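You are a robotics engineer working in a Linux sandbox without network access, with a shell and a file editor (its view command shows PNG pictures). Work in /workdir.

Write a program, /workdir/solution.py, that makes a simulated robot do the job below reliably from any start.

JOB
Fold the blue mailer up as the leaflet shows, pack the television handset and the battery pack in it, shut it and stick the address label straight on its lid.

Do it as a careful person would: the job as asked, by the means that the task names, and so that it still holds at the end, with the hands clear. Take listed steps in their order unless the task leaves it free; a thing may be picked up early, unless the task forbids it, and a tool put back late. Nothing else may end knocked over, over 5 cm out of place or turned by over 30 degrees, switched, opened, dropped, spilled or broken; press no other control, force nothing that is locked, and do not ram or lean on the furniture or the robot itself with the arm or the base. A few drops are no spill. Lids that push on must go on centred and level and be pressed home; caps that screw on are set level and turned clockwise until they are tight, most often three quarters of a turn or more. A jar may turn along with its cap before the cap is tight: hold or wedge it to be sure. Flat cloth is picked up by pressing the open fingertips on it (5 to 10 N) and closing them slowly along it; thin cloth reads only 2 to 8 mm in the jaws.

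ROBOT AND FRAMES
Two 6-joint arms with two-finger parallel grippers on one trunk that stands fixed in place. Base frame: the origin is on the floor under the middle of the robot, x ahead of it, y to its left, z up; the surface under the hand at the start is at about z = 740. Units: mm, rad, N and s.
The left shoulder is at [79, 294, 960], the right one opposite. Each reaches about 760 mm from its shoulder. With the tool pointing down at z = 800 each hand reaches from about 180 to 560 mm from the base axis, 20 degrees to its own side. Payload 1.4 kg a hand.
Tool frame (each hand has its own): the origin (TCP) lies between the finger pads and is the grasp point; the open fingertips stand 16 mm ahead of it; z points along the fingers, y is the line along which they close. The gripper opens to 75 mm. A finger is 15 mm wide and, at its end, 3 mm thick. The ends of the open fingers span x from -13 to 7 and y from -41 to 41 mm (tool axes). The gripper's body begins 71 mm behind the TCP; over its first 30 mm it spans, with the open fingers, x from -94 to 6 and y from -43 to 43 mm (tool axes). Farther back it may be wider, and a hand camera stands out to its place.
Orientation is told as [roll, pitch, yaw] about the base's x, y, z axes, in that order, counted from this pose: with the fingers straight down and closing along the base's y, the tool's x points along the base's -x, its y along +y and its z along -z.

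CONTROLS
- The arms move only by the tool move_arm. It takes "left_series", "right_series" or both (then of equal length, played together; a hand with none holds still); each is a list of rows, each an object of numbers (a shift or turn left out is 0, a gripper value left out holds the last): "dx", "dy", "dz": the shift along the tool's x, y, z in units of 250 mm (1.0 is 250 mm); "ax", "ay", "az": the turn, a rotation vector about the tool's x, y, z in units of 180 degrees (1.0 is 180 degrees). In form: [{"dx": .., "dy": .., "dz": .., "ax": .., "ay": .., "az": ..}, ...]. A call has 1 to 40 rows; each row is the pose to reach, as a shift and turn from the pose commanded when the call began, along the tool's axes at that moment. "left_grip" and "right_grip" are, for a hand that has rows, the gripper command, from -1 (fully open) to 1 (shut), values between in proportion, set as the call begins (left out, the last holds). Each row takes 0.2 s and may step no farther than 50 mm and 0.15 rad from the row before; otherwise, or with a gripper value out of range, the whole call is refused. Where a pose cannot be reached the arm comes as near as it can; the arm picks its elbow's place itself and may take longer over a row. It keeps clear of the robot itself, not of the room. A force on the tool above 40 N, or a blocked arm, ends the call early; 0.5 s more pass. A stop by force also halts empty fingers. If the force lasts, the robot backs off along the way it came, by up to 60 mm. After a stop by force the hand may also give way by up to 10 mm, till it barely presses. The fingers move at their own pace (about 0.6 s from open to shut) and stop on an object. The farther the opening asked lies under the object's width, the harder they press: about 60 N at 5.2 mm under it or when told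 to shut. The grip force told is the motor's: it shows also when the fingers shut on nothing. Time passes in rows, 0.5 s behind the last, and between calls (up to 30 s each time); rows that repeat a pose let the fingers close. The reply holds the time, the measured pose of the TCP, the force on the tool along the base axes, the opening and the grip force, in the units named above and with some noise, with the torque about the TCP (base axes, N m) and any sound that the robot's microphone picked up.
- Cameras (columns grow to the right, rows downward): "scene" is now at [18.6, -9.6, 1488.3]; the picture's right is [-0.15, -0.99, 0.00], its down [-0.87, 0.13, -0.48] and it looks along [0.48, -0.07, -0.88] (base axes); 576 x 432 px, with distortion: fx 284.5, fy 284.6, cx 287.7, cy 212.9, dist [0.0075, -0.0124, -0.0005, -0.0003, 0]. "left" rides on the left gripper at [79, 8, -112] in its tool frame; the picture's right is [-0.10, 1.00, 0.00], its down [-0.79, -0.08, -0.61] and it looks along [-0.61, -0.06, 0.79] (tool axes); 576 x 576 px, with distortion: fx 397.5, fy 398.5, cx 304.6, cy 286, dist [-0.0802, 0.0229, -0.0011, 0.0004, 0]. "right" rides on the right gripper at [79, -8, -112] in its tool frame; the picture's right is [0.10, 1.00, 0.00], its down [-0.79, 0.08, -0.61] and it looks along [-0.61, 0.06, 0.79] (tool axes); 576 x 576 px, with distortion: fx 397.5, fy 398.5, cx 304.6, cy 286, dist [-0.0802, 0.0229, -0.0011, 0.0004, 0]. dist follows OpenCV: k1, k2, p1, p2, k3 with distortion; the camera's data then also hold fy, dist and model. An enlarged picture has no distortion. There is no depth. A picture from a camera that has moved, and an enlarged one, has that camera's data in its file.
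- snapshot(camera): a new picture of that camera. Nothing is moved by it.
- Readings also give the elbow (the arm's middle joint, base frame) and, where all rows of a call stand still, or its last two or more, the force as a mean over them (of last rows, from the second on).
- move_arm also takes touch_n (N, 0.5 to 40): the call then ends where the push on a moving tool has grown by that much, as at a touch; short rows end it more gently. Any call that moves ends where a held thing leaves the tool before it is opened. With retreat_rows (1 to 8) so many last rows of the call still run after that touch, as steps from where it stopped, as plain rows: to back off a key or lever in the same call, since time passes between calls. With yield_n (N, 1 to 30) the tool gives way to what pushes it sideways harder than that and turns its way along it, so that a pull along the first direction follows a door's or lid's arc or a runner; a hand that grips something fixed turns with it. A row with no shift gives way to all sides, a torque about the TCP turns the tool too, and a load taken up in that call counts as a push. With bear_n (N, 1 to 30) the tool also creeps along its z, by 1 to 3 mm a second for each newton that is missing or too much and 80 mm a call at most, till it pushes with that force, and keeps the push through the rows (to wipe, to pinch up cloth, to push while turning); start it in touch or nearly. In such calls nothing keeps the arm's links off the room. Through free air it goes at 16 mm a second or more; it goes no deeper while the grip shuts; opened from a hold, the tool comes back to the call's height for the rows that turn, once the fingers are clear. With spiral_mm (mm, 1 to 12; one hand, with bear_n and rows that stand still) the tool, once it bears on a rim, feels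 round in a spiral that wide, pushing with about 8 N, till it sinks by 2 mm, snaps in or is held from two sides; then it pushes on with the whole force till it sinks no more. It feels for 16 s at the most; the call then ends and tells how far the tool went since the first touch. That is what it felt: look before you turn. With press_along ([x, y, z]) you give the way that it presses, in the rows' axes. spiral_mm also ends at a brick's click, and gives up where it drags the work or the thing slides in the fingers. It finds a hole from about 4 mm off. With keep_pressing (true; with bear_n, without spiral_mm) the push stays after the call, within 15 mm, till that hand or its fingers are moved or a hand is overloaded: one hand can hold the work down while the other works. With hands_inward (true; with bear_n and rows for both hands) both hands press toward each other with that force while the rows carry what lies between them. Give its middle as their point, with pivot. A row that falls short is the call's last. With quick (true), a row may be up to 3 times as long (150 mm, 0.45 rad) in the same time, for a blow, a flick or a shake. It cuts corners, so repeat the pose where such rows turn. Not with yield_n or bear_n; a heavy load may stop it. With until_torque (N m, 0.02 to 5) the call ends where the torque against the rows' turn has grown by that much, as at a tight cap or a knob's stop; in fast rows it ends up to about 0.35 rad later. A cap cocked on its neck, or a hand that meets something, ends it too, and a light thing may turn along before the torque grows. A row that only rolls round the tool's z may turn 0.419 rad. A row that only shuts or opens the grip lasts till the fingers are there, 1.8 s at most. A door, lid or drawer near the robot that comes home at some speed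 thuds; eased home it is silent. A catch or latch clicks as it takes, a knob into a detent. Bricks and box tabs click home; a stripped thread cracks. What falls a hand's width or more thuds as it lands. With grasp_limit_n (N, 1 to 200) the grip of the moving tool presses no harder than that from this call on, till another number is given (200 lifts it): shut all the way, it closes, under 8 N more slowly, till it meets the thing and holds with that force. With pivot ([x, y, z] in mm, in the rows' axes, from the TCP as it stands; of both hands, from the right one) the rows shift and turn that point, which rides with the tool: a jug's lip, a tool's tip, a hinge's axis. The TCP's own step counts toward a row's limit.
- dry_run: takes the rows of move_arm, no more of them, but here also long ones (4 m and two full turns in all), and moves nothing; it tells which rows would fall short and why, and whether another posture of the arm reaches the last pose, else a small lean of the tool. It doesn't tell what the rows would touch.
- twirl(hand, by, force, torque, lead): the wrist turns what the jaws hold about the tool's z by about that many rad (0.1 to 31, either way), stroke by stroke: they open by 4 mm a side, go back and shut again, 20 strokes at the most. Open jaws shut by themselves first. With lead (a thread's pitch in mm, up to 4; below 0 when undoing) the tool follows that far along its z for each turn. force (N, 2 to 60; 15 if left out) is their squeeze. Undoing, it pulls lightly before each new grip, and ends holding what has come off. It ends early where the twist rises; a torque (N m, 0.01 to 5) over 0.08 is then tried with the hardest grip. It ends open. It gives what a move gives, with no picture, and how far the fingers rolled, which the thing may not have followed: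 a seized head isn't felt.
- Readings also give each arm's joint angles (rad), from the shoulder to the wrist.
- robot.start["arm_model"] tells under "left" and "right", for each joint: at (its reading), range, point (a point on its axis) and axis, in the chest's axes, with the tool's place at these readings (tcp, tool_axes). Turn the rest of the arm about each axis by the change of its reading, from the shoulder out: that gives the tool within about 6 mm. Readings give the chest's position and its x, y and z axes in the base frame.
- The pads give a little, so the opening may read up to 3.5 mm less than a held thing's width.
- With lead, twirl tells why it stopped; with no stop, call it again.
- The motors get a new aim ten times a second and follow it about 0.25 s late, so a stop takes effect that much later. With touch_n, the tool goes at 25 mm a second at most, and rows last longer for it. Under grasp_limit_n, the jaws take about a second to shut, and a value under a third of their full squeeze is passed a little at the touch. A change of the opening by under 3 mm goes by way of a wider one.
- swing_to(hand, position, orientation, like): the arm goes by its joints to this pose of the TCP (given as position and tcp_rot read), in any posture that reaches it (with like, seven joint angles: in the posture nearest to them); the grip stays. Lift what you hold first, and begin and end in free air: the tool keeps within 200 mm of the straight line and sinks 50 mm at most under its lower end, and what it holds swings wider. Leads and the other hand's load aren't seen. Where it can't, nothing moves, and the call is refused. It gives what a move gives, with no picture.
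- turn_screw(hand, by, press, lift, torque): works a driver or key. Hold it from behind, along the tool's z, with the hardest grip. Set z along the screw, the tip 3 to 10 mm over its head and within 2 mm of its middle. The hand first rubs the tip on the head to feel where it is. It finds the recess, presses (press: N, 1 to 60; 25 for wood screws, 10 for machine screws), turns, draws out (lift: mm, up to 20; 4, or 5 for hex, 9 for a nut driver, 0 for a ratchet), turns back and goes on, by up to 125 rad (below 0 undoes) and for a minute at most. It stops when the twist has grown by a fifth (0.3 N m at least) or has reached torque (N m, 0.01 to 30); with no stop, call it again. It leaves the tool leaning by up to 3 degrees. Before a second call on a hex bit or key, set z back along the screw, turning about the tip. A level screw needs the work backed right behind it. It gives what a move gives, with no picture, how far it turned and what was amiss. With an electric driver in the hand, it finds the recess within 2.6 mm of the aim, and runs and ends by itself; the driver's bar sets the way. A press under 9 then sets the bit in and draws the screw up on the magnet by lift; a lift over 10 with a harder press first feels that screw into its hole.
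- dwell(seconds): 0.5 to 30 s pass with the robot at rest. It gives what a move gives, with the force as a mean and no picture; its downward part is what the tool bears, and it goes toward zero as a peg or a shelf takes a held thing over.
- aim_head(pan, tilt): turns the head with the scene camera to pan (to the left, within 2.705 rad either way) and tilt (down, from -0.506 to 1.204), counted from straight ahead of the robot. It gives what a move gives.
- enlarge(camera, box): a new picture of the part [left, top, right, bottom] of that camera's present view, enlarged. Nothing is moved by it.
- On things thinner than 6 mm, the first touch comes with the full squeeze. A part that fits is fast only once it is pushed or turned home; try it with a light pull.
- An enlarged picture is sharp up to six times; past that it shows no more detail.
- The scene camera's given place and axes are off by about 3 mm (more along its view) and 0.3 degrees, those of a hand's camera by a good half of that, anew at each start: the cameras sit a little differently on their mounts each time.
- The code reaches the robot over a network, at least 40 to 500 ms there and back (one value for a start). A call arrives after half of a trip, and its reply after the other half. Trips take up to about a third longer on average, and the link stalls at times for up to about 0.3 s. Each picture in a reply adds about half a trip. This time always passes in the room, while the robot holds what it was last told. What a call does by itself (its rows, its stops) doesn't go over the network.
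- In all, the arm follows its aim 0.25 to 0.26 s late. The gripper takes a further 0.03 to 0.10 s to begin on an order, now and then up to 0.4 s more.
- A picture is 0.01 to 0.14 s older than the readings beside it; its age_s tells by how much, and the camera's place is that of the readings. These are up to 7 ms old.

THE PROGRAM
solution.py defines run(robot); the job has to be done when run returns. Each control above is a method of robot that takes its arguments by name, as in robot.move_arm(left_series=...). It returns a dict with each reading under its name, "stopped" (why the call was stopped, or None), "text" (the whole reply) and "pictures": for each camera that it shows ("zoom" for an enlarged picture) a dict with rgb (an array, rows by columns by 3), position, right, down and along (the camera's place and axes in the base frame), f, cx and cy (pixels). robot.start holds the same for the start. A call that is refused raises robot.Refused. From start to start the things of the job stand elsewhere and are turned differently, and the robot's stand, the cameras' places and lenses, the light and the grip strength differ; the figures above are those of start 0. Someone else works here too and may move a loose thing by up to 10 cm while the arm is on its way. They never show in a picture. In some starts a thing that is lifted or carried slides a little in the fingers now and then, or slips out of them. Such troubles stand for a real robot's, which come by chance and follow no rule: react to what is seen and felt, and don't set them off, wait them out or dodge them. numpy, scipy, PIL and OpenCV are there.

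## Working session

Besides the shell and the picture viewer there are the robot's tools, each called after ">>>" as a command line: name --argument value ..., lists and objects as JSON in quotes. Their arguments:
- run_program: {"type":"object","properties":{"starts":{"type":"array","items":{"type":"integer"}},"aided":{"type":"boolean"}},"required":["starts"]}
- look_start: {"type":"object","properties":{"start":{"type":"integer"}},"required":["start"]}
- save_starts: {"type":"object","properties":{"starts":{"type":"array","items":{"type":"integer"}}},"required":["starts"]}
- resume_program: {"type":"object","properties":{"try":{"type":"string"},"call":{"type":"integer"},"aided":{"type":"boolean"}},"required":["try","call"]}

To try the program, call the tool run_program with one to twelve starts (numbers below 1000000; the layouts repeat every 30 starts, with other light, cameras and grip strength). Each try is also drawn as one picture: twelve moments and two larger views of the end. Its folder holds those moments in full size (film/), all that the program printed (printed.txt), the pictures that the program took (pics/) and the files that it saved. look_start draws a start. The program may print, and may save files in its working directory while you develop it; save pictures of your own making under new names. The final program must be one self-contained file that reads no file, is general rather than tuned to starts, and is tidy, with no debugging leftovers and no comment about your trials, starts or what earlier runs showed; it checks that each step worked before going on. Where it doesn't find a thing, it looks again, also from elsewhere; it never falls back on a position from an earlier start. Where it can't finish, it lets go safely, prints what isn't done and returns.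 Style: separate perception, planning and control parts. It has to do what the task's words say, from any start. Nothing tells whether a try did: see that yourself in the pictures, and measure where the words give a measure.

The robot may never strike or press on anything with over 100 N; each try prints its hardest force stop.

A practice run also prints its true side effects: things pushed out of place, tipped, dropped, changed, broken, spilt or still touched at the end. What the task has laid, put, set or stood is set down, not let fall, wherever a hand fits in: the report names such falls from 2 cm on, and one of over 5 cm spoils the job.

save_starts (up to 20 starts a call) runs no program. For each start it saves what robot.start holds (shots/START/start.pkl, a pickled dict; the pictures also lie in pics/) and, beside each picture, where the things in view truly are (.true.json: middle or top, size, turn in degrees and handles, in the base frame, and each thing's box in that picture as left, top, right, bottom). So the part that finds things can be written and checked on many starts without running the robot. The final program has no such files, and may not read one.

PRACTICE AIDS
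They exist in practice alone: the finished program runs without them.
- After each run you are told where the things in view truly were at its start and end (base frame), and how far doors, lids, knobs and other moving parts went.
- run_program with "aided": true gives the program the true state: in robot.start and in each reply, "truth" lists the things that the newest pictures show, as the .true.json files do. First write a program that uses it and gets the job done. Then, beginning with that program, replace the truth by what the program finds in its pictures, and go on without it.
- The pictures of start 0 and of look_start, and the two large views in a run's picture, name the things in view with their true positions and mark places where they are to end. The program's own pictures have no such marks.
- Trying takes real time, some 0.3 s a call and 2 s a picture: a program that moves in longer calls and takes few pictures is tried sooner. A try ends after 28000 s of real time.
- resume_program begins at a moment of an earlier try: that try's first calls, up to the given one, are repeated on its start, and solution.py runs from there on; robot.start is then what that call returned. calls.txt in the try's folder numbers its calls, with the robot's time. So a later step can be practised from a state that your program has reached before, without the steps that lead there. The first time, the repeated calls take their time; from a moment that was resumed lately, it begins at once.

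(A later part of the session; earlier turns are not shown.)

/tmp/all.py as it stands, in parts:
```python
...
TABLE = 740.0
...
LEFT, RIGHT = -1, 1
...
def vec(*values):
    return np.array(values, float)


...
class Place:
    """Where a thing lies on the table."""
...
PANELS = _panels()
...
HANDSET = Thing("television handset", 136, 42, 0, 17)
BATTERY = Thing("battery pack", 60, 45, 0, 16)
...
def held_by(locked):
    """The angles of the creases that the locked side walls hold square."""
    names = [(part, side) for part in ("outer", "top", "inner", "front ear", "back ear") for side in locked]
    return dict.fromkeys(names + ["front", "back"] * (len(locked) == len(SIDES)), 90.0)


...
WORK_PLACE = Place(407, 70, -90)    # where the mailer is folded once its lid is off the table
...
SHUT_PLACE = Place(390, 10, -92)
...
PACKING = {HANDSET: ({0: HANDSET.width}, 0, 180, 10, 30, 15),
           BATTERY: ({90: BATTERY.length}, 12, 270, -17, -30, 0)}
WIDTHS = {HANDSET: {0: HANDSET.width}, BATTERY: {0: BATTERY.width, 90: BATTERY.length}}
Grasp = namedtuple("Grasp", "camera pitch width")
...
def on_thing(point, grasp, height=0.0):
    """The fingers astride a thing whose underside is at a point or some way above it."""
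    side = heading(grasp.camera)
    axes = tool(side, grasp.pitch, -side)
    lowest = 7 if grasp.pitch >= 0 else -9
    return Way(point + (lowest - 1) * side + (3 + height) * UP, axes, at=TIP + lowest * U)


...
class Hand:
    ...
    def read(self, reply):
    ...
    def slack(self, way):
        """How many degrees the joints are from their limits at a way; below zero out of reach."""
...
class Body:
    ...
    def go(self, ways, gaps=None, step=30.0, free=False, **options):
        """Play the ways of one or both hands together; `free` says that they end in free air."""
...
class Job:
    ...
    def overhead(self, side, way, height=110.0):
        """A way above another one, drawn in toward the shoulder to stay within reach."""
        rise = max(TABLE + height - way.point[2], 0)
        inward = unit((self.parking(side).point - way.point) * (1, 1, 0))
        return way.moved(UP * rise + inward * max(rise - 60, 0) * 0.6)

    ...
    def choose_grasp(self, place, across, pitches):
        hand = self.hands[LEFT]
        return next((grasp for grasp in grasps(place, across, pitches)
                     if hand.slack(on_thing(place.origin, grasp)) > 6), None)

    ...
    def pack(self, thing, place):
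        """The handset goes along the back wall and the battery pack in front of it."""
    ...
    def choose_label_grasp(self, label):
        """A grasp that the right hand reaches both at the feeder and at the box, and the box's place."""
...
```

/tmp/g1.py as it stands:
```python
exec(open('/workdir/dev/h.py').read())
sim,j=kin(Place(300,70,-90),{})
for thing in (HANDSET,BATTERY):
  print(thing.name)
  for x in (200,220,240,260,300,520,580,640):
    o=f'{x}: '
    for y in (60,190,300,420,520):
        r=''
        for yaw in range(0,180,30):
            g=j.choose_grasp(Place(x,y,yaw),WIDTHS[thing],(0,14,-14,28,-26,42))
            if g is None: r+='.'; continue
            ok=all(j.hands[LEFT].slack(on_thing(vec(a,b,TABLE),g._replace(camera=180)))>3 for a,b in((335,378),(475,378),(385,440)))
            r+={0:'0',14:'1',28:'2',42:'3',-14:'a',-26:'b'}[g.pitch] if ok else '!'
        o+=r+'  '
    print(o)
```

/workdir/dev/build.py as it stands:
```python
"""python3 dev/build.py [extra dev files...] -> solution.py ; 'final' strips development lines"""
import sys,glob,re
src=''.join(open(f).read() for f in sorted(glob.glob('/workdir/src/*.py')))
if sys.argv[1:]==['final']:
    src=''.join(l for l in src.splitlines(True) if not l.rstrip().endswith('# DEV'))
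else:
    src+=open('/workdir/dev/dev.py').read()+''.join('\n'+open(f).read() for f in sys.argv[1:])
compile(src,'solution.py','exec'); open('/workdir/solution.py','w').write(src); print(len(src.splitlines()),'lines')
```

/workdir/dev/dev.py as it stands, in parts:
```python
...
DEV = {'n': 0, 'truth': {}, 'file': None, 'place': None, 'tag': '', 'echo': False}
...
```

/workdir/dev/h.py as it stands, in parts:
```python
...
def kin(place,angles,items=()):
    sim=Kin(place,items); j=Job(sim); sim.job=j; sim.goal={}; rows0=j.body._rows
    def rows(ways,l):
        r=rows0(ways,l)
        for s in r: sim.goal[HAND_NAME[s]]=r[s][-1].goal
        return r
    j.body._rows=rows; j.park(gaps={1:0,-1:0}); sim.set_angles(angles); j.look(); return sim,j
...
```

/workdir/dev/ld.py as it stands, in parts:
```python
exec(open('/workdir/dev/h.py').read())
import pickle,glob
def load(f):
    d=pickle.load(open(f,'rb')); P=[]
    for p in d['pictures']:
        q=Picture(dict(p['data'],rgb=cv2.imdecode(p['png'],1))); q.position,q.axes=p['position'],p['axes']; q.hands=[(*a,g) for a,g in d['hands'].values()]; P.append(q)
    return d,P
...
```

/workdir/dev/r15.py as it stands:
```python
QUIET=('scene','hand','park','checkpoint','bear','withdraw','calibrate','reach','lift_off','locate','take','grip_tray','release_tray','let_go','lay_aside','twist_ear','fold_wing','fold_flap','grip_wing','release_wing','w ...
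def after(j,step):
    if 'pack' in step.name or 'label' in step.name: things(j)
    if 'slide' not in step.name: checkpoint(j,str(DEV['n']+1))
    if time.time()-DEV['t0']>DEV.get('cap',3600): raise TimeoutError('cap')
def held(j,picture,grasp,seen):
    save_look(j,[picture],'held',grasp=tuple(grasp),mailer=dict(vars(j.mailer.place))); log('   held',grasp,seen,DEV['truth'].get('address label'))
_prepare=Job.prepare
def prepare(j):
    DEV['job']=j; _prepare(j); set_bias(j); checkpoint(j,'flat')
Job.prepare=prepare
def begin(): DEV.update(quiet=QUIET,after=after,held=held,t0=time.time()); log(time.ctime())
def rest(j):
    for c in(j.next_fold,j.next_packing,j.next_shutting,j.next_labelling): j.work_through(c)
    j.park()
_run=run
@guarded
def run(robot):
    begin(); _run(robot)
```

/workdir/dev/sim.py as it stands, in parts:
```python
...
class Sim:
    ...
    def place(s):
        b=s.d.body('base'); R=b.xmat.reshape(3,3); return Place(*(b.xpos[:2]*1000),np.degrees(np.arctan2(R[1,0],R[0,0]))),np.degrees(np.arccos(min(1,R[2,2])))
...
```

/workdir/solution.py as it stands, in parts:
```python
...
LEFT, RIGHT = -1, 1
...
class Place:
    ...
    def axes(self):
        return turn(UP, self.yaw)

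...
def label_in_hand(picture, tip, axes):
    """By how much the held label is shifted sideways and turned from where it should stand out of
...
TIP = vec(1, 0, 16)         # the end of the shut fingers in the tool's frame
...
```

```bash
cd /workdir; cat src/c_planning.py
```

```text
# ======================================================================================
# Planning: where the fingers go to fold, pack and label
# ======================================================================================

TIP = vec(1, 0, 16)         # the end of the shut fingers in the tool's frame
OPEN = 75.0
SHOULDER = vec(79, 294)     # the left one
TABLE_FRICTION = 0.45
CREASE_GIVES = 15.0         # the angle from which a fresh crease keeps some of its fold
CREASE_MOMENT = 1.1         # N mm for each mm of a crease, once it gives
FRONT_EDGE = vec(-26, -114.5)
FLAT_PLACE = Place(300, 70, -90)    # where the flat blank is clear of the trunk and the leaflet
WORK_PLACE = Place(407, 70, -90)    # where the mailer is folded once its lid is off the table
WING_PLACES = {RIGHT: Place(400, 50, -92), LEFT: Place(400, -30, -88)}   # where a hand can turn a wing
LID_PLACES = {RIGHT: Place(400, 70, -122), LEFT: Place(400, -50, -58)}   # where it can straddle the lid
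SHUT_PLACE = Place(390, 10, -92)
WING_FOLD = 110.0           # how far a wing is turned before it is pressed flat
FLAP_FOLD = 116.0           # how far the tuck flap is creased
FLAT_GAP = 12.0             # the opening at which a wing is squeezed onto the lid
TUCK_GAP = 56.0             # the opening at which the fingers straddle the flap's crease
TABS = 2                    # of each side wall
WALL_STOP = 139.0           # how far a wall folds before its ears meet the card


@dataclass
class Way:
    """A pose of the tool, told by where its point `at` is, and the push it exerts there."""
    point: np.ndarray
    axes: np.ndarray
    force: np.ndarray = field(default_factory=lambda: np.zeros(3))
    at: np.ndarray = field(default_factory=TIP.copy)
    rows: int = 1

    @property
    def tcp(self):
        return self.point - self.axes @ self.at

    def moved(self, shift=0.0, force=(0, 0, 0), rows=1):
        return Way(self.point + shift, self.axes, vec(*force), self.at, rows)

    def toward(self, other, share):
        point = self.tcp + self.axes @ other.at
        return Way(point + (other.point - point) * share,
                   self.axes @ rotation(rotvec(self.axes.T @ other.axes) * share),
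                   self.force + (other.force - self.force) * share, other.at)


def tool(camera, lean=0.0, toward=None):
    """Tool axes with the camera on the given side and the fingers leaning `toward`."""
    camera = unit(camera)
    axes = np.column_stack([camera, np.cross(-UP, camera), -UP])
    return turn(unit(np.cross(-UP, camera if toward is None else toward)), lean) @ axes


def leading(axes, direction):
    """The point of the shut fingers' end that is foremost in a direction."""
    x, y, _ = direction @ axes
    return TIP + vec(7 * np.tanh(6 * x), 3 * np.tanh(6 * y), 0)


def crease_length(name):
    panel = PANELS[name]
    on_hinge = np.abs((panel.outline - panel.hinge) @ np.cross(panel.axis, UP)) < 0.5
    return np.ptp(panel.outline[on_hinge] @ panel.axis)


def lever_of(name, point):
    """How far a point (u, v) of a panel is from the panel's crease."""
    panel = PANELS[name]
    return abs((vec(*point, 0) - panel.hinge) @ np.cross(panel.axis, UP))


def rest_after(angle):
    """The angle to which a crease springs back after a brief fold."""
    return 0.55 * (angle - CREASE_GIVES)


def crease_moment(name, angle, rest):
    """What a crease pushes back with (N mm): a spring up to its farthest fold, then it gives."""
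    farthest = CREASE_GIVES + max(rest / 0.55, rest)
    share = np.clip((angle - rest) / (farthest - rest), 0, 1)
    return crease_length(name) * share * CREASE_MOMENT


@dataclass
class Mailer:
    place: Place
    angles: dict

    def way(self, point, axes, force=(0, 0, 0), at=TIP, rows=1):
        """A way given in the mailer's frame."""
        frame = self.place.axes
        return Way(self.place.world(point), frame @ axes, frame @ vec(*force), vec(*at), rows)

    def bent(self, changes):
        return Mailer(self.place, {**self.angles, **changes})

    def slope(self, name, edge):
        """How far a panel's free edge has risen from the table, as an angle."""
        rise = folded(self.angles, name, (*edge, 0))[2] / lever_of(name, edge)
        return np.degrees(np.arcsin(np.clip(rise, 0, 1)))

    def push(self, name, point, angle, axes, load=1.0, clear=0.0, at=None):
        """The fingers on the outside of a panel (`clear` mm off it), folding it to an angle."""
        frame, shift = panel_frames({**self.angles, name: angle})[name]
        flat = vec(*point, -clear)
        force = load * crease_moment(name, angle, self.angles[name]) / lever_of(name, point)
        normal = frame @ UP
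        return self.way(frame @ flat + shift, axes, normal * force,
                        leading(axes, normal) if at is None else at)

    def push_edge(self, name, edge, angle, axes, thrust, overlap=0.0, gap=0.0, load=1.0):
        """A finger's back on a panel's free edge, thrusting it toward its crease as it rises.

        The finger reaches `overlap` mm past the edge; once the panel leans away from the finger,
        it is the tip that pushes, on the panel's face.
        """
        frame = panel_frames({**self.angles, name: angle})[name][0]
        flat_inward = np.cross(PANELS[name].axis, UP)
        inward, normal = frame @ flat_inward, frame @ UP
        ahead = np.sign(flat_inward @ axes[:, 1])
        tip = leading(axes, flat_inward) + vec(0, ahead * gap / 2, 0)
        shaft = unit(vec(0, ahead * 0.19, -1))
        if normal @ axes @ shaft < 0:
            return self.push(name, edge + flat_inward[:2] * overlap, angle, axes, load, at=tip)
        way = self.push(name, edge, angle, axes, load, at=tip + shaft * overlap)
        thrust *= min(normal @ axes @ shaft * 2, 1)
        return way.moved(force=way.force + self.place.axes @ inward * thrust)


def heading(degrees):
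    return vec(cos(degrees), sin(degrees), 0)


def between(first, last, step=14.0):
    """Even steps after the first value, up to the last."""
    return np.linspace(first, last, int(np.ceil(abs(last - first) / step)) + 1)[1:]


def prying(mailer, name, edge, slope, axes):
    """A finger that raises a panel by its edge; an inner wall bends at three creases."""
    mailer, thrust = mailer.bent({name: 0.0}), np.interp(slope, (25, 54), (9.5, 3))
    if name[0] == "inner":
        outer = np.interp(slope, (20, 54), (0, 12))
        slope = (slope - outer) / 2
        mailer = mailer.bent({("outer", name[1]): outer, ("top", name[1]): slope})
    return mailer.push_edge(name, edge, slope, axes, thrust)


def holding(mailer, side):
    """A hand that holds the base down, leaning in over its own side wall."""
    u, lean = (38, 30) if mailer.angles["outer", side] > 60 else (45, 33)
    return mailer.way((u * side, 0, CARD), tool(side * U, lean, -side * U), -15 * UP)


def resisting(holder, way):
    """A holding hand that takes up its share of the other hand's push."""
    return holder.moved(force=holder.force - 0.6 * way.force * (1, 1, 0))


def on_wing(mailer, wall, lid=0.0, load=1.0):
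    """The right fingers shut on the right wing, holding the back wall and the lid at two angles."""
    wing = np.interp(wall, (0, 70), (48, 20))
    frame, shift = panel_frames({"back": wall, "lid": lid, ("wing", RIGHT): wing})["wing", RIGHT]
    axes = frame @ turn(UP, 8) @ tool(-V, 90, -U)
    tip = frame @ vec(109, 176, CARD / 2) + shift
    moment = crease_moment("back", wall, mailer.angles["back"]) + 1
    moment += np.interp(wall, (WALL_STOP - 10, WALL_STOP + 7), (0, 200))
    force = (moment + crease_moment("lid", -lid, -mailer.angles["lid"])) / 61
    line = folded({"back": wall}, "back", (tip[0], 54 + moment / force, CARD / 2))
    return mailer.way(line, axes, force * load * turn(U, wall) @ UP, TIP + (line - tip) @ axes)


def tipping(mailer, angle):
    """The right fingers on the lid, tipping the blank back about its back crease."""
    point = folded(mailer.angles, "lid", (35, 165, CARD))
    return mailer.way(V * 54 + turn(U, -angle) @ (point - V * 54), tool(U, 30, V))


def at_front_wall(angle):
    """The axes of the left hand at the front wall: it leans outward, and over as the wall folds."""
    share = np.interp(angle, (55, 110), (0, 1))
    return turn(U, 29 + 10 * share) @ turn(V, -22) @ tool(heading(184 - 18 * share))


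def behind_front_wall(mailer, angle, load=1.0):
    """The left fingers behind the front wall as it folds."""
    thrust = load * np.interp(angle, (45, 70), (4, 0))
    way = mailer.push_edge("front", FRONT_EDGE, angle, at_front_wall(angle), thrust, 15, load=load)
    up_the_wall = mailer.place.axes @ vec(0, -cos(angle), sin(angle))
    return way.moved(force=way.force + load * np.interp(angle, (40, 60, 110, 135), (0, 1.5, 1.5, 0.75)) * up_the_wall)


def behind_ear(mailer, side, angle, load=1.0, clear=0.0):
    """The fingers under the lid's wing, pushing a back ear forward; its wall gives a little."""
    ear = ("back ear", side)
    wall = np.interp(angle - mailer.angles[ear], (0, 20), (mailer.angles["back"], 93))
    return mailer.bent({"back": wall}).push(ear, (side * 133, 76), angle, tool(-V, 58, -side * U), load, clear)


def on_ear(mailer, wall, side, angle):
    """The fingers shut on an ear from above, holding it at an angle and its wall near upright."""
    back, lean, upright = (1, 32, 88) if wall == "back" else (-1, 0, 85)
    stand = np.interp(angle, (20, 100), (mailer.angles[wall], upright))
    frame, shift = panel_frames({wall: stand, (wall + " ear", side): angle})[wall + " ear", side]
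    camera, ahead = side * back * U, -back * V
    axes = turn(UP, -side * back * lean) @ np.column_stack([camera, np.cross(ahead, camera), ahead])
    return mailer.way(frame @ vec(side * (127 - 2 * back), back * 83, CARD / 2) + shift, frame @ axes)


def at_side_wall(side, forward=4.0, inward=4.0):
    return turn(V, inward * side) @ tool(-V, forward, V)


# Strokes that roll a side wall: the opening, and for each way the inner fingertip's u and w,
# the hand's lean and the push's u and w.
WEDGE = (0, ((196, 54, 18, -3, 0), (188, 40, 38, -2.5, 0), (175, 21, 43, -2.5, 0), (161, 12, 43, -3, 0)))
LIFT = (0, ((150, 28, 40, -1.5, 1.5), (132, 44, 37, -2, 1), (108, 54, 37, -2.5, 0), (103, 72, 42, -2, 1),
            (94, 84, 50, -2, 0.5), (80, 82, 62, -2.5, -1), (70, 72, 70, -2.5, -2)))
STRADDLE = (62, ((134, 76, 40, 0, 0), (92, 78, 40, -1, 0), (56, 78, 38, -2.5, 0)))
TUCK = ((56, ((50, 66, 25, -2.5, -2),)), (50, ((52, 53, 10, -1.5, -3),)),
        (45, ((55, 40, 3, 0, -2),)), (34, ((66, 28, 0, 0, -2),)), (20, ((80, 25, 0, 0, -2),)))


def rolling(mailer, side, stroke):
    gap, ways = stroke
    return [mailer.way((side * u, 0, w), at_side_wall(side, np.interp(u, (111, 186), (13, 4)), lean),
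                       (side * out, 0, up), TIP + vec(0, side * (gap / 2 + 1), 0), 3)
            for u, w, lean, out, up in ways]


def ironing(mailer, side, inward, press, rows=3, lean=71.0):
    """The back of the lower finger on the ridge of a raised side wall."""
    return mailer.way((94 * side, 0, 64), at_side_wall(side, 10, lean), (-inward * side, 0, -press),
                      TIP + vec(0, -7.2 * side, -24), rows)


def pinching(mailer, side, height, push, rows=5):
    """The fingers on both faces of a rolled side wall, pushing down."""
    return mailer.way((95 * side, -4, height), at_side_wall(side, 13, 0), -push * UP, rows=rows)


# How a thing is packed: its widths across the axes that may be gripped, the fingers' pitch, the
# camera's heading in the mailer's frame, the v at which it is lowered and laid down, and its roll.
PACKING = {HANDSET: ({0: HANDSET.width}, 0, 180, 10, 30, 15),
           BATTERY: ({90: BATTERY.length}, 12, 270, -17, -30, 0)}
WIDTHS = {HANDSET: {0: HANDSET.width}, BATTERY: {0: BATTERY.width, 90: BATTERY.length}}
Grasp = namedtuple("Grasp", "camera pitch width")


def grasps(place, across, pitches):
    """Grasps of a lying thing, given its widths across some of its axes, least leaning first."""
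    options = [Grasp((place.yaw + axis + half) % 360, pitch, width) for pitch in pitches
               for axis, width in across.items() for half in (0, 180)]
    return sorted(options, key=lambda g: 2 * abs(g.pitch) + 0.3 * abs(g.camera - 170) + g.width)


def on_thing(point, grasp, height=0.0):
    """The fingers astride a thing whose underside is at a point or some way above it."""
    side = heading(grasp.camera)
    axes = tool(side, grasp.pitch, -side)
    lowest = 7 if grasp.pitch >= 0 else -9
    return Way(point + (lowest - 1) * side + (3 + height) * UP, axes, at=TIP + lowest * U)


def carrying(points, grasp, camera):
    """Ways through points, with the camera going round by the robot's side to a new heading."""
    lengths = np.cumsum(np.linalg.norm(np.diff(points, axis=0)[:, :2], axis=1)) + 1
    lengths = np.r_[0, lengths] / lengths[-1]
    shares = np.unique(np.r_[lengths, 0.35, 0.7])
    return [on_thing(vec(*(np.interp(share, lengths, axis) for axis in np.transpose(points))),
                     grasp._replace(camera=grasp.camera + (camera - grasp.camera) * share))
            for share in shares]


def on_side_wall(mailer, side, height=40.0):
    """The fingers on both faces of a locked side wall, clear of the lid."""
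    return mailer.way((95 * side, -8, height), at_side_wall(side, 32, 0))


def on_flap(mailer, angle, load=1.0):
    """The right fingers shut on the tuck flap from its side; the lid goes back as it folds."""
    rest = mailer.angles["lid"]
    lid = rest + load * np.interp(angle, (30, FLAP_FOLD), (0, 1)) * (27 - mailer.angles["back"] - rest)
    frame, shift = panel_frames({**mailer.angles, "lid": lid, "flap": angle})["flap"]
    return mailer.way(frame @ vec(54, 238, CARD / 2) + shift, frame @ at_lid_edge(RIGHT, 32))


def at_lid_edge(side, skew):
    """Tool axes, in the flat blank's frame, of fingers that come at the lid from one side."""
    return turn(UP, skew * side) @ tool(-V, 90, -side * U)


def on_raised_wing(mailer, side, angle):
    """The fingers shut on a wing of the raised lid."""
    frame, shift = panel_frames({**mailer.angles, ("wing", side): angle})["wing", side]
    return mailer.way(frame @ vec(112 * side, 176, CARD / 2) + shift, frame @ at_lid_edge(side, 6))


def astride_lid(mailer, side, ahead, height, gap, push=0.0):
    """One finger behind the lid and the other over its inside, `ahead` mm past a wing's crease."""
    frame, shift = panel_frames(mailer.angles)["lid"]
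    return mailer.way(frame @ vec((87 - ahead) * side, 165, height) + shift, frame @ at_lid_edge(side, 16),
                      -side * U * push, TIP + vec(0, side * gap / 2, 0), 2)


def on_lid(mailer, slope, point, load=1.0, clear=0.0):
    """The left fingers on the outside of the lid, which they bring over to a slope."""
    wall = np.interp(load * (slope - mailer.angles["back"] - mailer.angles["lid"]), (0, 20),
                     (mailer.angles["back"], 91))
    axes = tool(-V, np.interp(slope, (60, 150), (70, 45)), U)
    return mailer.bent({"back": wall}).push("lid", point, slope - wall, axes, load, clear)


def on_wall_top(mailer, side, v):
    """A finger laid across a side wall's top, where it holds the tray down clear of the lid."""
    axes = turn(UP, -20 * side) @ tool(-V, 68, -side * U)
    return mailer.way((98 * side, v, 63), axes, -16 * UP, TIP + vec(0, -4.4 * side, -7.5))


def astride_flap(mailer, slope, angle, lever, load=1.0, press=0.0):
    """The right hand's front fingertip on the tuck flap and its other fingertip on the lid."""
    angles = {"back": 90, "lid": slope - 90, "flap": angle}
    frames = panel_frames(angles)
    front, corner = folded(angles, "flap", (22, 220 + lever, 0)), folded(angles, "lid", (22, 220, 0))
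    along = -frames["lid"][0] @ V
    foot = corner + along * ((front - corner) @ along)
    back = foot + along * np.sqrt(TUCK_GAP ** 2 - np.sum((front - foot) ** 2))
    across = unit(front - back)
    force = frames["lid"][0] @ UP * press
    if load:
        force += frames["flap"][0] @ UP * load * crease_moment("flap", angle, mailer.angles["flap"]) / lever
    return mailer.way((front + back) / 2, np.column_stack([U, across, np.cross(U, across)]), force)


LabelGrasp = namedtuple("LabelGrasp", "camera pitch skew shift", defaults=[0.0])
LABEL_SPOT = vec(22, 0, 61)         # the label's middle on the shut lid, as the leaflet shows it
LABEL_FREE = 67.0                   # how much of the label stands out of the fingers


def label_grasps():
    """Grasps of the label's free end, each with a place for the box; the easiest come first."""
    places = (SHUT_PLACE, Place(395, -15, -75), Place(395, -25, -58), Place(395, -30, -42))
    options = [(LabelGrasp(camera, pitch, skew), place) for camera in SIDES for pitch in (42, 50, 58)
               for skew in (0, 18, -18, 34, -34) for place in places]
    return sorted(options, key=lambda o: o[0].pitch + 0.3 * abs(o[0].skew) + 0.15 * (o[1].yaw + 92))


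def at_label(grasp, pitch):
    """Tool axes of fingers that slope down along the label, one above it and one below."""
    return tool(grasp.camera * U, 90 - pitch, V) @ turn(V, grasp.skew)


def on_label(label, grasp):
    """Ways to the label's free end: before it, astride it, lifting it, and shut on it."""
    frame, axes = Mailer(replace(label, yaw=label.yaw + 90), {}), at_label(grasp, grasp.pitch)
    along = vec(0, cos(grasp.pitch), -sin(grasp.pitch))
    astride, bend = vec(0, -28, LABEL.top), vec(0, -15, LABEL.top)
    return [frame.way(point, axes) for point in (astride - 45 * along, astride, astride + 7 * UP, bend - 10 * along)]


def laying_label(mailer, grasp, slope):
    """The fingers with the label, whose far end stays on the lid as its slope lessens."""
    chord = LABEL_FREE - 1.5 * (1 - slope / 46)
    point = vec(-grasp.shift * grasp.camera, LABEL.length / 2 - chord * cos(slope), 3 + chord * sin(slope))
    return mailer.way(LABEL_SPOT + point, at_label(grasp, 42))


def rubbing(mailer, label):
    """The left hand that holds the shut box, and the right one's lanes over the label."""
    holder = Way(mailer.place.world((-76, 0, LABEL_SPOT[2])), tool(-U, 38, -V), -12 * UP)
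    lanes = [(u * (-1) ** index, v) for index, v in enumerate((34, 17, 0, -17, -34)) for u in (-22, 22)]
    return holder, [Way(mailer.place.world((label.x + u, label.y + v, LABEL_SPOT[2])), tool(-U, 20, V), -4 * UP)
                    for u, v in lanes]


def route(start, goal, hindrance, low, cell):
    """Places through which the flat blank slides to a goal over the least hindrance."""
    radius, yaws = int(310 / cell), goal.yaw + np.arange(0, 360, 10.0)
    padded = np.pad(hindrance.astype(np.float32), radius)
    x, y = (low[i] + cell * np.arange(hindrance.shape[i]) for i in range(2))
    rows, columns = (x > 245) & (x < 485), (y > -205) & (y < 155)
    masks = [blank_mask(yaw, cell, radius).astype(np.float32) for yaw in yaws]
    toll = 1 + np.array([cv2.matchTemplate(padded, mask, cv2.TM_CCORR)[rows][:, columns] for mask in masks]).clip(0)
    nodes = np.stack(np.meshgrid(yaws, x[rows], y[columns], indexing="ij"), -1).reshape(-1, 3)
    index = np.arange(toll.size).reshape(toll.shape)
    graph = sparse.csr_matrix((toll.size, toll.size))
    for step in list(np.ndindex(3, 3, 3))[:13]:
        step = np.array(step) - 1
        a, b = (grid[:, 1:-1, 1:-1].ravel() for grid in (index, np.roll(index, step, (0, 1, 2))))
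        cost = np.linalg.norm(step * (2.5, 1, 1)) * (toll.ravel()[a] + toll.ravel()[b])
        graph += sparse.csr_matrix((cost, (a, b)), graph.shape)
    inner = index[:, 1:-1, 1:-1].ravel()
    first, last = (inner[(np.abs(wrap(nodes[inner, 0] - p.yaw))
                          + np.abs(nodes[inner, 1:] - (p.x, p.y)).sum(1)).argmin()]
                   for p in (start, goal))
    toward, path = dijkstra(graph, False, last, True)[1], [first]
    while path[-1] != last:
        path.append(toward[path[-1]])
    places = [start] + [Place(*nodes[i, [1, 2, 0]]) for i in path[2:-1:2]] + [goal]
    turns = np.unwrap([place.yaw for place in places], period=360)
    return [replace(place, yaw=yaw) for place, yaw in zip(places, turns)]


def dragging(side, spot, splay):
    """The axes of a hand that presses on a spot, leaning so that friction does not wedge it down."""
    reach = np.linalg.norm(spot[:2] - SHOULDER * (1, -side))
    lean = np.interp(reach, (400, 600), (-14, 22)) + np.interp(spot[0], (205, 245), (-10, 0))
    return turn(V, -lean) @ tool(-side * V, splay, side * V)


def drag_points(path):
    """Two points of the blank that stay side by side and within reach along a path."""
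    middle = Place(max(p.x for p in path), path[0].y, (path[0].yaw + path[-1].yaw) / 2)
    nearer = np.clip(middle.x - 420, 0, 35)
    inside = cv2.erode(blank_mask(0, 1.0, 300), np.ones((37, 37)))
    points = {}
    for side in SIDES:
        trials = [middle.axes.T @ vec(-nearer, -y * side, CARD) for y in range(135, 60, -5)]
        points[side] = next((p for p in trials if inside[int(p[0]) + 300, int(p[1]) + 300]),
                            trials[-1])
    return points


def viewing(point, target):
    """A way at a point from which the hand's camera has the target in view."""
    away = (point - target) * (1, 1, 0) - vec(90, 0, 0)
    pitch = np.degrees(np.arctan2(np.linalg.norm(away), point[2] - target[2] + 128))
    return Way(point, tool(away, np.clip(pitch - 38, 0, 25), -unit(away)))


def first_stations(place):
    """Pairs of poses from which both hands see the blank, wherever it lies."""
    return [{side: viewing(vec(x, -y * side, TABLE + height), place.world(V * 60))
             for side in SIDES} for x, y, height in ((390, 230, 130), (300, 130, 120), (250, 240, 190))]


def working_stations(place):
    """Pairs of poses like those of the folding, from which the hands see the blank."""
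    mailer = Mailer(replace(WORK_PLACE, x=place.x + 65), {})

    def poses(side):
        out = side * U
        return [mailer.way((150 * side, 0, 110), tool(out - 0.2 * V, 10, -out)),
                mailer.way((130 * side, -20, 120), tool(-0.8 * out - 0.6 * V, 35)),
                mailer.way((100 * side, -60, 110), tool(-V, 40, -out)),
                mailer.way((110 * side, -90, 120), tool(0.5 * out - V, 20, V - 0.5 * out))]
    return [dict(zip(SIDES, pair)) for pair in zip(*map(poses, SIDES))]


def watching(place, side):
    """A pose beside the mailer from which the hand's camera sees all of it."""
    frame = Place(np.clip(place.x, 345, 430), np.clip(place.y, -60, 70), -90)
    out, lean = (230, 50) if side == RIGHT else (208, 42)
    return Mailer(frame, {}).way((out * side, -40, 130), tool(-V, lean, -side * U))


def in_the_way(thing, place):
    """Whether a thing lies where the blank and the hands will need the table."""
    return any(x < 610 and y < 335 for x, y, _ in place.world(corners(thing)))


def free_spot(thing, others, reachable):
    """Where a thing is laid aside: within easy reach, and clear of the other things."""
    def room(spot):
        gaps = [np.abs(place.world(corners(other) * share)[:, :2] - spot) - corners(thing)[0, :2]
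                for other, place in others.items() for share in (0, 0.5, 1)]
        return reachable(vec(*spot, TABLE)), min([45] + [gap.max(1).min() for gap in gaps])

    spots = [vec(x, y) for y in (378, 425) for x in (335, 385, 435, 475)]
    return max(spots if thing is HANDSET else spots[3::-1] + spots[4:], key=room)
```

```bash
cd /workdir; python3 /tmp/g1.py; cat > /tmp/q2.py <<'E'
exec(open('/workdir/dev/ld.py').read())
os.chdir('/tmp')
A={k:0.0 for k in PANELS}; A.update(held_by({1,-1})); A['lid']=-35
for wp in (WORK_PLACE,Place(420,85,-94),Place(395,55,-86)):
  for thing,pl in ((HANDSET,Place(335,378,180)),(BATTERY,Place(475,378,270)),(HANDSET,Place(475,425,180)),(BATTERY,Place(335,425,180))):
    sim,j=kin(wp,A); DEV['job']=j
    j.locate_closely=lambda t,n:n
    out=[]
    def log(*a):
        if str(a[0]).strip()=='NEAR' or 'short' in str(a): out.append(a)
    across,pitch,*_=PACKING[thing]
    g=j.choose_grasp(pl,across,(pitch,))
    def take(thing,place,across,p):
        way=on_thing(place.origin,g); j.go({LEFT:[j.overhead(LEFT,way,115),way]},free=True); j.carried=thing,g; return place,g
    j.take=take
    if g is None: print(thing.name,'no grasp'); continue
    try: j.pack(thing,pl); r='ok'
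    except Setback as e: r=e
    print(thing.name,g,r,out)
import json
sim,j=kin(SHUT_PLACE,{})
for f in sorted(glob.glob('/workdir/shots/*/pics/*scene*.true.json')):
    T=json.load(open(f)); T=T if isinstance(T,list) else T.get('things',T)
    for t in (T if isinstance(T,list) else T.values()):
        if t.get('name')=='address label':
            c=t.get('centre') or t.get('top') or t.get('middle'); L=Place(c[0],c[1],t['yaw']-90)
            try: g=j.choose_label_grasp(L)
            except Setback as e: g=e
            print(f.split('/')[3],round(L.x),round(L.y),round(L.yaw),g)
E
python3 /tmp/q2.py 2>&1 | cut -c1-220
```

```text
television handset
200: !!...!  !!...!  !!...!  !!...!  !!...!  
220: !!!.!!  !!!.!!  !!!.!!  !!!.!!  !!!.!!  
240: !!000!  !!000!  !!000!  !!000!  !!000!  
260: !00000  !00000  !00000  !00000  !00000  
300: 000000  000000  000000  000000  000000  
520: 110111  000000  000000  000000  111001  
580: 2!..22  110!11  111111  112!!2  222!.2  
640: !...!!  2!..!2  22!.!2  22!..!  !!!...  
battery pack
200: !!!!!!  !!!!!!  !!!!!!  !!!!!!  !!!!!!  
220: !!!!!!  !!!!!!  !!!!!!  !!!!!!  !!!!!!  
240: !0000!  !0000!  !0000!  !0000!  !0000!  
260: !00000  !00000  !00000  !00000  !00000  
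300: 000000  000000  000000  000000  000000  
520: 110111  000000  000000  000000  101001  
580: 222222  110111  111111  112112  222222  
640: !!!!!!  2!22!2  222222  22!22!  !!!!!!  
Traceback (most recent call last):
  File "/tmp/q2.py", line 6, in <module>
    sim,j=kin(wp,A); DEV['job']=j
          ~~~^^^^^^
  File "<string>", line 36, in kin
  File "/workdir/dev/sim.py", line 93, in set_angles
    for k,a in A.items(): i=s.hq[s.keys.index(k)]; s.d.qpos[i]=s.m.qpos_spring[i]=np.radians(a)
                                 ~~~~~~~~~~~~^^^
ValueError: 'base' is not in list
```

```bash
cd /workdir; sed -i "s/^A={k:0.0 for k in PANELS};/A={k:0.0 for k in PANELS if k!='base'};/" /tmp/q2.py; python3 /tmp/q2.py 2>&1 | cut -c1-220; cat > /tmp/g2.py <<'E'
exec(open('/workdir/dev/h.py').read())
import json,glob
sim,j=kin(Place(300,70,-90),{})
spots=[(x,y) for y in (378,425) for x in (335,385,435,475)]
def rep(thing,P):
    g=j.choose_grasp(P,WIDTHS[thing],(0,14,-14,28,-26,42,54))
    if g is None: return 'NONE'
    return f'{g.pitch}:'+''.join('o' if j.hands[LEFT].slack(on_thing(vec(a,b,TABLE),g._replace(camera=180)))>3 else '-' for a,b in spots)
for p in (-26,-14,0,14,28,42,54): print(p,''.join('o' if j.hands[LEFT].slack(on_thing(vec(a,b,TABLE),Grasp(180,p,40)))>3 else '-' for a,b in spots))
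for f in sorted(glob.glob('/workdir/shots/*/pics/*scene*.true.json')):
    T=json.load(open(f)); T=T if isinstance(T,list) else T.get('things',T); o=f.split('/')[3]
    for t in (T if isinstance(T,list) else T.values()):
        for thing in (HANDSET,BATTERY):
            if t.get('name')==thing.name:
                c=t.get('centre') or t.get('top') or t.get('middle'); P=Place(c[0],c[1],t['yaw']); o+=f'  {thing.name[:3]} {P.x:.0f},{P.y:.0f},{P.yaw:.0f} {rep(thing,P)}'
    print(o)
E
python3 /tmp/g2.py
```

```text
television handset Grasp(camera=180, pitch=0, width=42) ok []
battery pack Grasp(camera=180, pitch=12, width=60) ok []
television handset Grasp(camera=180, pitch=0, width=42) ok []
battery pack Grasp(camera=270, pitch=12, width=60) ok []
television handset Grasp(camera=180, pitch=0, width=42) ok []
battery pack Grasp(camera=180, pitch=12, width=60) ok []
television handset Grasp(camera=180, pitch=0, width=42) ok []
battery pack Grasp(camera=270, pitch=12, width=60) ok []
television handset Grasp(camera=180, pitch=0, width=42) ok []
battery pack Grasp(camera=180, pitch=12, width=60) ok []
television handset Grasp(camera=180, pitch=0, width=42) ok []
battery pack Grasp(camera=270, pitch=12, width=60) ok []
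0 371 -361 -149 (LabelGrasp(camera=-1, pitch=42, skew=0, shift=0.0), Place(x=395, y=-25, yaw=-58))
1 335 -378 -198 (LabelGrasp(camera=1, pitch=42, skew=18, shift=0.0), Place(x=390, y=10, yaw=-92))
10 412 -429 -173 (LabelGrasp(camera=-1, pitch=42, skew=0, shift=0.0), Place(x=395, y=-25, yaw=-58))
11 383 -522 -147 (LabelGrasp(camera=-1, pitch=42, skew=0, shift=0.0), Place(x=395, y=-25, yaw=-58))
12 346 -385 -168 (LabelGrasp(camera=-1, pitch=42, skew=0, shift=0.0), Place(x=395, y=-25, yaw=-58))
13 413 -287 -179 (LabelGrasp(camera=1, pitch=42, skew=18, shift=0.0), Place(x=390, y=10, yaw=-92))
14 327 -414 -194 (LabelGrasp(camera=1, pitch=42, skew=34, shift=0.0), Place(x=395, y=-15, yaw=-75))
15 425 -375 -190 (LabelGrasp(camera=1, pitch=42, skew=0, shift=0.0), Place(x=390, y=10, yaw=-92))
16 357 -322 -211 (LabelGrasp(camera=1, pitch=42, skew=0, shift=0.0), Place(x=390, y=10, yaw=-92))
17 388 -365 -159 (LabelGrasp(camera=-1, pitch=42, skew=0, shift=0.0), Place(x=395, y=-25, yaw=-58))
18 480 -360 -144 (LabelGrasp(camera=-1, pitch=42, skew=0, shift=0.0), Place(x=395, y=-25, yaw=-58))
19 426 -299 -170 (LabelGrasp(camera=-1, pitch=42, skew=0, shift=0.0), Place(x=395, y=-25, yaw=-58))
2 475 -355 -149 (LabelGrasp(camera=-1, pitch=42, skew=0, shift=0.0), Place(x=395, y=-25, yaw=-58))
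3 296 -366 -165 (LabelGrasp(camera=-1, pitch=58, skew=18, shift=0.0), Place(x=395, y=-15, yaw=-75))
4 372 -452 -176 (LabelGrasp(camera=-1, pitch=42, skew=0, shift=0.0), Place(x=395, y=-25, yaw=-58))
5 402 -470 -185 (LabelGrasp(camera=1, pitch=42, skew=0, shift=0.0), Place(x=390, y=10, yaw=-92))
6 429 -281 -196 (LabelGrasp(camera=1, pitch=42, skew=0, shift=0.0), Place(x=390, y=10, yaw=-92))
7 358 -464 -205 (LabelGrasp(camera=1, pitch=42, skew=18, shift=0.0), Place(x=390, y=10, yaw=-92))
8 361 -296 -197 (LabelGrasp(camera=1, pitch=42, skew=0, shift=0.0), Place(x=390, y=10, yaw=-92))
9 348 -474 -176 (LabelGrasp(camera=-1, pitch=42, skew=0, shift=0.0), Place(x=395, y=-25, yaw=-58))
-26 oo--oo--
-14 ooo-ooo-
0 oooooooo
14 oooooooo
28 oooooooo
42 -ooo-ooo
54 -ooo-ooo
0  tel 396,305,27 0:oooooooo  bat 649,237,107 28:oooooooo
1  tel 296,227,150 0:oooooooo  bat 430,250,-5 0:oooooooo
10  tel 292,161,113 0:oooooooo  bat 402,254,79 0:oooooooo
11  tel 308,177,-165 0:oooooooo  bat 457,99,-8 0:oooooooo
12  tel 392,389,-19 0:oooooooo  bat 561,272,100 0:oooooooo
13  tel 407,414,82 0:oooooooo  bat 373,268,160 0:oooooooo
14  tel 350,249,-118 0:oooooooo  bat 458,133,-131 0:oooooooo
15  tel 454,353,38 0:oooooooo  bat 337,358,-22 0:oooooooo
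16  tel 487,359,-2 0:oooooooo  bat 279,207,-132 0:oooooooo
17  tel 393,498,137 0:oooooooo  bat 385,361,-93 0:oooooooo
18  tel 426,359,-77 0:oooooooo  bat 645,282,160 28:oooooooo
19  tel 586,404,-23 28:oooooooo  bat 577,236,178 14:oooooooo
2  tel 390,417,-121 0:oooooooo  bat 581,280,14 14:oooooooo
3  tel 328,278,74 0:oooooooo  bat 427,212,-49 0:oooooooo
4  tel 252,123,-55 0:oooooooo  bat 431,110,4 0:oooooooo
5  tel 547,149,46 0:oooooooo  bat 434,173,87 0:oooooooo
6  tel 347,368,106 0:oooooooo  bat 528,411,-6 14:oooooooo
7  tel 358,300,136 0:oooooooo  bat 279,124,176 0:oooooooo
8  tel 320,468,167 0:oooooooo  bat 576,234,-147 14:oooooooo
9  tel 372,304,-107 0:oooooooo  bat 513,99,63 0:oooooooo
```

```bash
cd /workdir; cat > /tmp/q3.py <<'E'
exec(open('/workdir/dev/ld.py').read())
d,P=load('/workdir/runs/084_start2/label_above_0552.pkl'); print([k for k in d if k not in('pictures','truth')]); 
(pos,axes),gap=d['hands'][RIGHT]
for p in P: print(p.size,label_in_hand(p,pos+axes@TIP,axes))
E
python3 /tmp/q3.py; sed -i "s/DEV.get('cap',3600)/DEV.get('cap',4800)/" dev/r15.py; cp -r src bak/src_085; python3 dev/build.py dev/aided.py dev/r15.py; python3 -c "import ast;ast.parse(open('solution.py').read())"; head -3 runs/084_start2/log.txt; tail -3 runs/084_start2/log.txt; ls -la --time-style=full-iso runs/084_start2/ck_flat.pkl runs/084_start2/ck_624.pkl
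```

```text
['n', 'bias', 'frames', 'hands', 'mailer']
[576. 435.] (np.float64(2.7943469929833045), np.float64(2.0625))
[576. 576.] (np.float64(11.924456211069973), np.float64(-5.4375))
2717 lines
Tue Dec 22 14:14:33 2026
[1] prepare<prepare t=1 |r[ 318 -101  223] P[-0.1 -0.   0.1] g75 |l[283 178 259] P[-0.  -0.  -0.1] g75 box(455,-18,-78,t0)
calibration {0: 1, 1: 3, -1: 3} [ 1.1 -0.6  0.7 -3.4  2.2 -3.4 -0.8 -0.6  0.5 -2.2 -1.9  0.8] [ 1.  -0.7  2.  -0.4  1.3 -0.5  0.7  0.   0.5 -0.2 -0.  -0.2  0.1  0.1  0.3 -0.3  0.1  0.1] rms [0.7 0.4 0.4 0.6 0.5 0.5 0.3] [array([461.2, -20.2, -77.7])]
[625] insist<recover t=1304 |r[ 173 -126  136] P[ 5.7 -3.9  5.3] g14
[626] insist<recover t=1305 |l[-203   80  124] P[-5.1  2.   4.8] g14
real time 2134
-rw-r--r-- 1 agent agent 27394 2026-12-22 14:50:03.797386309 +0000 runs/084_start2/ck_624.pkl
-rw-r--r-- 1 agent agent 27158 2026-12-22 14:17:55.516550276 +0000 runs/084_start2/ck_flat.pkl
```

>>> run_program --starts '[30,31,33,34,35,37,39,40,41,43,44,47]' --aided true

```text
start 30: the program ran to its end; ended at 1250 s after 537 calls; force stops 0; side effects: none; picture: runs/085_start30/film.png
truly, at the start (base frame, mm): blue mailer middle [384.0, -11.0, 741.0], turned -67.0 degrees; television handset middle [396.0, 305.0, 749.0], turned 27.0 degrees; blue mailer inside top [388.0, -10.0, 743.0], turned -67.0 degrees; battery pack middle [649.0, 237.0, 748.0], turned 107.0 degrees; address label middle [371.0, -361.0, 815.0], turned -59.0 degrees; blue mailer left inner wall middle [307.0, 169.0, 741.0], turned to 0.0 degrees (shut 90.0, open 0.0); blue mailer right front ear middle [354.0, -153.0, 741.0], turned to -0.0 degrees (shut 90.0, open 0.0); blue mailer left wall top middle [320.0, 139.0, 741.0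], turned to 0.0 degrees (shut 90.0, open 0.0); blue mailer front wall middle [307.0, -44.0, 741.0], turned to 0.0 degrees (shut 90.0, open 0.0); blue mailer left outer wall middle [334.0, 107.0, 741.0], turned to -0.0 degrees (shut 90.0, open 0.0); blue mailer left back ear middle [414.0, 131.0, 741.0], turned to 0.0 degrees (shut 90.0, open 0.0); blue mailer right outer wall middle [435.0, -130.0, 741.0], turned to -0.0 degrees (shut 90.0, open 0.0); blue mailer right wall top middle [448.0, -161.0, 741.0], turned to 0.0 degrees (shut 90.0, open 0.0); blue mailer left front ear middle [261.0, 65.0, 741.0], turned to -0.0 degrees (shut 90.0, open 0.0); blue mailer right inner wall middle [461.0, -192.0, 741.0], turned to 0.0 degrees (shut 90.0, open 0.0); blue mailer left lid wing middle [496.0, 155.0, 741.0], turned to 0.0 degrees (shut 90.0, open 0.0)
truly, at the end (base frame, mm): blue mailer middle [396.0, -28.0, 741.0], turned -58.0 degrees; address label middle [414.0, -45.0, 809.0], turned -62.0 degrees; label feeder middle [406.0, -340.0, 777.0], turned -59.0 degrees; blue mailer right front ear middle [418.0, -126.0, 773.0], turned to 89.4 degrees (shut 90.0, open 0.0); blue mailer left wall top middle [345.0, 53.0, 803.0], turned to 85.5 degrees (shut 90.0, open 0.0); blue mailer right wall top middle [447.0, -109.0, 803.0], turned to 85.1 degrees (shut 90.0, open 0.0); blue mailer tuck flap middle [352.0, -56.0, 787.0], turned to 94.5 degrees (shut 90.0, open 0.0); blue mailer right lid wing middle [440.0, -102.0, 786.0], turned to 93.2 degrees (shut 90.0, open 0.0); blue mailer front wall middle [347.0, -58.0, 772.0], turned to 83.5 degrees (shut 90.0, open 0.0); blue mailer left outer wall middle [344.0, 56.0, 772.0], turned to 89.6 degrees (shut 90.0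, open 0.0); blue mailer left lid wing middle [348.0, 44.0, 786.0], turned to 92.6 degrees (shut 90.0, open 0.0); blue mailer right outer wall middle [448.0, -111.0, 772.0], turned to 89.6 degrees (shut 90.0, open 0.0); blue mailer right inner wall middle [444.0, -105.0, 773.0], turned to 94.2 degrees (shut 90.0, open 0.0); blue mailer left inner wall middle [347.0, 50.0, 773.0], turned to 93.8 degrees (shut 90.0, open 0.0); blue mailer left front ear middle [317.0, 35.0, 773.0], turned to 89.4 degrees (shut 90.0, open 0.0); blue mailer lid middle [396.0, -28.0, 808.0], turned to 82.5 degrees (shut 90.0, open 0.0)
truly, parts that move: blue mailer left inner wall turns from 90 (shut) to 0 (open) degrees: 0 at the start, 0 to 110 on the way, 93.8 at the end; blue mailer right front ear turns from 90 (shut) to 0 (open) degrees: -0 at the start, -9.9 to 149.8 on the way, 89.4 at the end; blue mailer left wall top turns from 90 (shut) to 0 (open) degrees: 0 at the start, 0 to 89.7 on the way, 85.5 at the end; blue mailer front wall turns from 90 (shut) to 0 (open) degrees: 0 at the start, 0 to 139.7 on the way, 83.5 at the end; blue mailer left outer wall turns from 90 (shut) to 0 (open) degrees: -0 at the start, -0.1 to 91.7 on the way, 89.6 at the end; blue mailer left back ear turns from 90 (shut) to 0 (open) degrees: 0 at the start, -10.9 to 148.4 on the way, 89.5 at the end; blue mailer right outer wall turns from 90 (shut) to 0 (open) degrees: -0 at the start, -0.1 to 91.6 on the way, 89.6 at the end; blue mailer right wall top turns from 90 (shut) to 0 (open) degrees: 0 at the start, 0 to 90.9 on the way, 85.1 at the end
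ck flat 67
ck 83 83
ck 99 99
ck 124 124
ck 140 140
ck 157 157
ck 168 168
ck 192 192
ck 203 203
ck 227 227
ck 243 243
ck 273 273
ck 289 289
ck 317 317
ck 334 334
ck 366 366
ck 385 385
ck 401 401
ck 414 414
ck 440 440
ck 453 453
ck 472 472
ck 487 487
ck 494 494
ck 527 527
ck 536 536
Done; the label is 2 degrees off straight.

start 31: the program ran to its end; ended at 945 s after 406 calls; force stops 0; side effects: none; picture: runs/085_start31/film.png
truly, at the start (base frame, mm): blue mailer middle [341.0, -84.0, 741.0], turned -100.0 degrees; television handset middle [296.0, 227.0, 749.0], turned 150.0 degrees; blue mailer inside top [345.0, -85.0, 743.0], turned -100.0 degrees; battery pack middle [430.0, 250.0, 748.0], turned -5.0 degrees; address label middle [335.0, -378.0, 815.0], turned -108.0 degrees; blue mailer left inner wall middle [373.0, 109.0, 741.0], turned to 0.0 degrees (shut 90.0, open 0.0); blue mailer left wall top middle [368.0, 76.0, 741.0], turned to 0.0 degrees (shut 90.0, open 0.0); blue mailer left front ear middle [279.0, 47.0, 741.0], turned to -0.0 degrees (shut 90.0, open 0.0); blue mailer left outer wall middle [362.0, 43.0, 741.0], turned to -0.0 degrees (shut 90.0, open 0.0); blue mailer left back ear middle [442.0, 19.0, 741.0], turned to 0.0 degrees (shut 90.0, open 0.0); blue mailer right outer wall middle [319.0, -211.0, 741.0], turned to -0.0 degrees (shut 90.0, open 0.0); blue mailer right front ear middle [239.0, -187.0, 741.0], turned to -0.0 degrees (shut 90.0, open 0.0); blue mailer right wall top middle [314.0, -245.0, 741.0], turned to 0.0 degrees (shut 90.0, open 0.0); blue mailer front wall middle [258.0, -70.0, 741.0], turned to 0.0 degrees (shut 90.0, open 0.0); blue mailer right inner wall middle [308.0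, -278.0, 741.0], turned to 0.0 degrees (shut 90.0, open 0.0); blue mailer right back ear middle [403.0, -215.0, 741.0], turned to 0.0 degrees (shut 90.0, open 0.0)
truly, at the end (base frame, mm): blue mailer middle [412.0, 67.0, 741.0], turned -91.0 degrees; television handset middle [348.0, 371.0, 749.0], turned -178.0 degrees; blue mailer inside top [416.0, 67.0, 743.0], turned -91.0 degrees; battery pack middle [480.0, 370.0, 748.0], turned 0.0 degrees; address label middle [335.0, -378.0, 815.0], turned -108.0 degrees; label feeder middle [374.0, -391.0, 777.0], turned -108.0 degrees; blue mailer left front ear middle [380.0, 164.0, 774.0], turned to 88.6 degrees (shut 90.0, open 0.0); blue mailer left inner wall middle [417.0, 263.0, 742.0], turned to 0.0 degrees (shut 90.0, open 0.0); blue mailer left wall top middle [416.0, 230.0, 742.0], turned to 0.4 degrees (shut 90.0, open 0.0); blue mailer left outer wall middle [415.0, 196.0, 742.0], turned to 0.2 degrees (shut 90.0, open 0.0); blue mailer left lid wing middle [513.0, 174.0, 841.0], turned to 0.1 degrees (shut 90.0, open 0.0); blue mailer left back ear middle [449.0, 162.0, 774.0], turned to 88.8 degrees (shut 90.0, open 0.0); blue mailer front wall middle [354.0, 69.0, 771.0], turned to 81.7 degrees (shut 90.0, open 0.0); blue mailer right wall top middle [409.0, -68.0, 793.0], turned to 41.7 degrees (shut 90.0, open 0.0); blue mailer right inner wall middle [409.0, -40.0, 805.0], turned to 68.6 degrees (shut 90.0, open 0.0); blue mailer right outer wall middle [409.0, -50.0, 766.0], turned to 51.6 degrees (shut 90.0, open 0.0)
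truly, parts that move: blue mailer left inner wall turns from 90 (shut) to 0 (open) degrees: 0 at the start, 0 to 0.3 on the way, 0 at the end; blue mailer left wall top turns from 90 (shut) to 0 (open) degrees: 0 at the start, -0.3 to 0.7 on the way, 0.4 at the end; blue mailer left front ear turns from 90 (shut) to 0 (open) degrees: -0 at the start, -9.8 to 149.4 on the way, 88.6 at the end; blue mailer left outer wall turns from 90 (shut) to 0 (open) degrees: -0 at the start, -0.1 to 0.7 on the way, 0.2 at the end; blue mailer left back ear turns from 90 (shut) to 0 (open) degrees: 0 at the start, -13 to 149.6 on the way, 88.8 at the end; blue mailer right outer wall turns from 90 (shut) to 0 (open) degrees: -0 at the start, -0.1 to 91.4 on the way, 51.6 at the end; blue mailer right front ear turns from 90 (shut) to 0 (open) degrees: -0 at the start, -9.8 to 150.2 on the way, 89 at the end; blue mailer right wall top turns from 90 (shut) to 0 (open) degrees: 0 at the start, 0 to 74.7 on the way, 41.7 at the end
ck flat 77
ck 89 89
ck 105 105
ck 134 134
ck 150 150
ck 167 167
ck 178 178
ck 202 202
ck 213 213
ck 237 237
ck 253 253
ck 283 283
ck 313 313
ck 343 343
ck 373 373
ck 403 403
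Giving up, as the attempts to lock the right wall failed. Not done: fold the tray, pack it, shut it, label it.

start 33: the program ran to its end; ended at 1139 s after 529 calls; force stops 0; side effects: none; picture: runs/085_start33/film.png
truly, at the start (base frame, mm): blue mailer middle [293.0, -43.0, 741.0], turned -99.0 degrees; television handset middle [328.0, 278.0, 749.0], turned 74.0 degrees; blue mailer inside top [297.0, -44.0, 743.0], turned -99.0 degrees; battery pack middle [427.0, 212.0, 748.0], turned -49.0 degrees; address label middle [296.0, -366.0, 815.0], turned -75.0 degrees; blue mailer left inner wall middle [325.0, 150.0, 741.0], turned to 0.0 degrees (shut 90.0, open 0.0); blue mailer left wall top middle [320.0, 117.0, 741.0], turned to 0.0 degrees (shut 90.0, open 0.0); blue mailer left outer wall middle [314.0, 84.0, 741.0], turned to -0.0 degrees (shut 90.0, open 0.0); blue mailer left front ear middle [231.0, 87.0, 741.0], turned to -0.0 degrees (shut 90.0, open 0.0); blue mailer left back ear middle [395.0, 60.0, 741.0], turned to 0.0 degrees (shut 90.0, open 0.0); blue mailer front wall middle [210.0, -30.0, 741.0], turned to 0.0 degrees (shut 90.0, open 0.0); blue mailer right outer wall middle [272.0, -171.0, 741.0], turned to -0.0 degrees (shut 90.0, open 0.0); blue mailer right front ear middle [192.0, -147.0, 741.0], turned to -0.0 degrees (shut 90.0, open 0.0); blue mailer right wall top middle [267.0, -204.0, 741.0], turned to 0.0 degrees (shut 90.0, open 0.0); blue mailer back wall middle [377.0, -57.0, 741.0], turned to -0.0 degrees (shut 90.0, open 0.0); blue mailer right back ear middle [356.0, -174.0, 741.0], turned to 0.0 degrees (shut 90.0, open 0.0)
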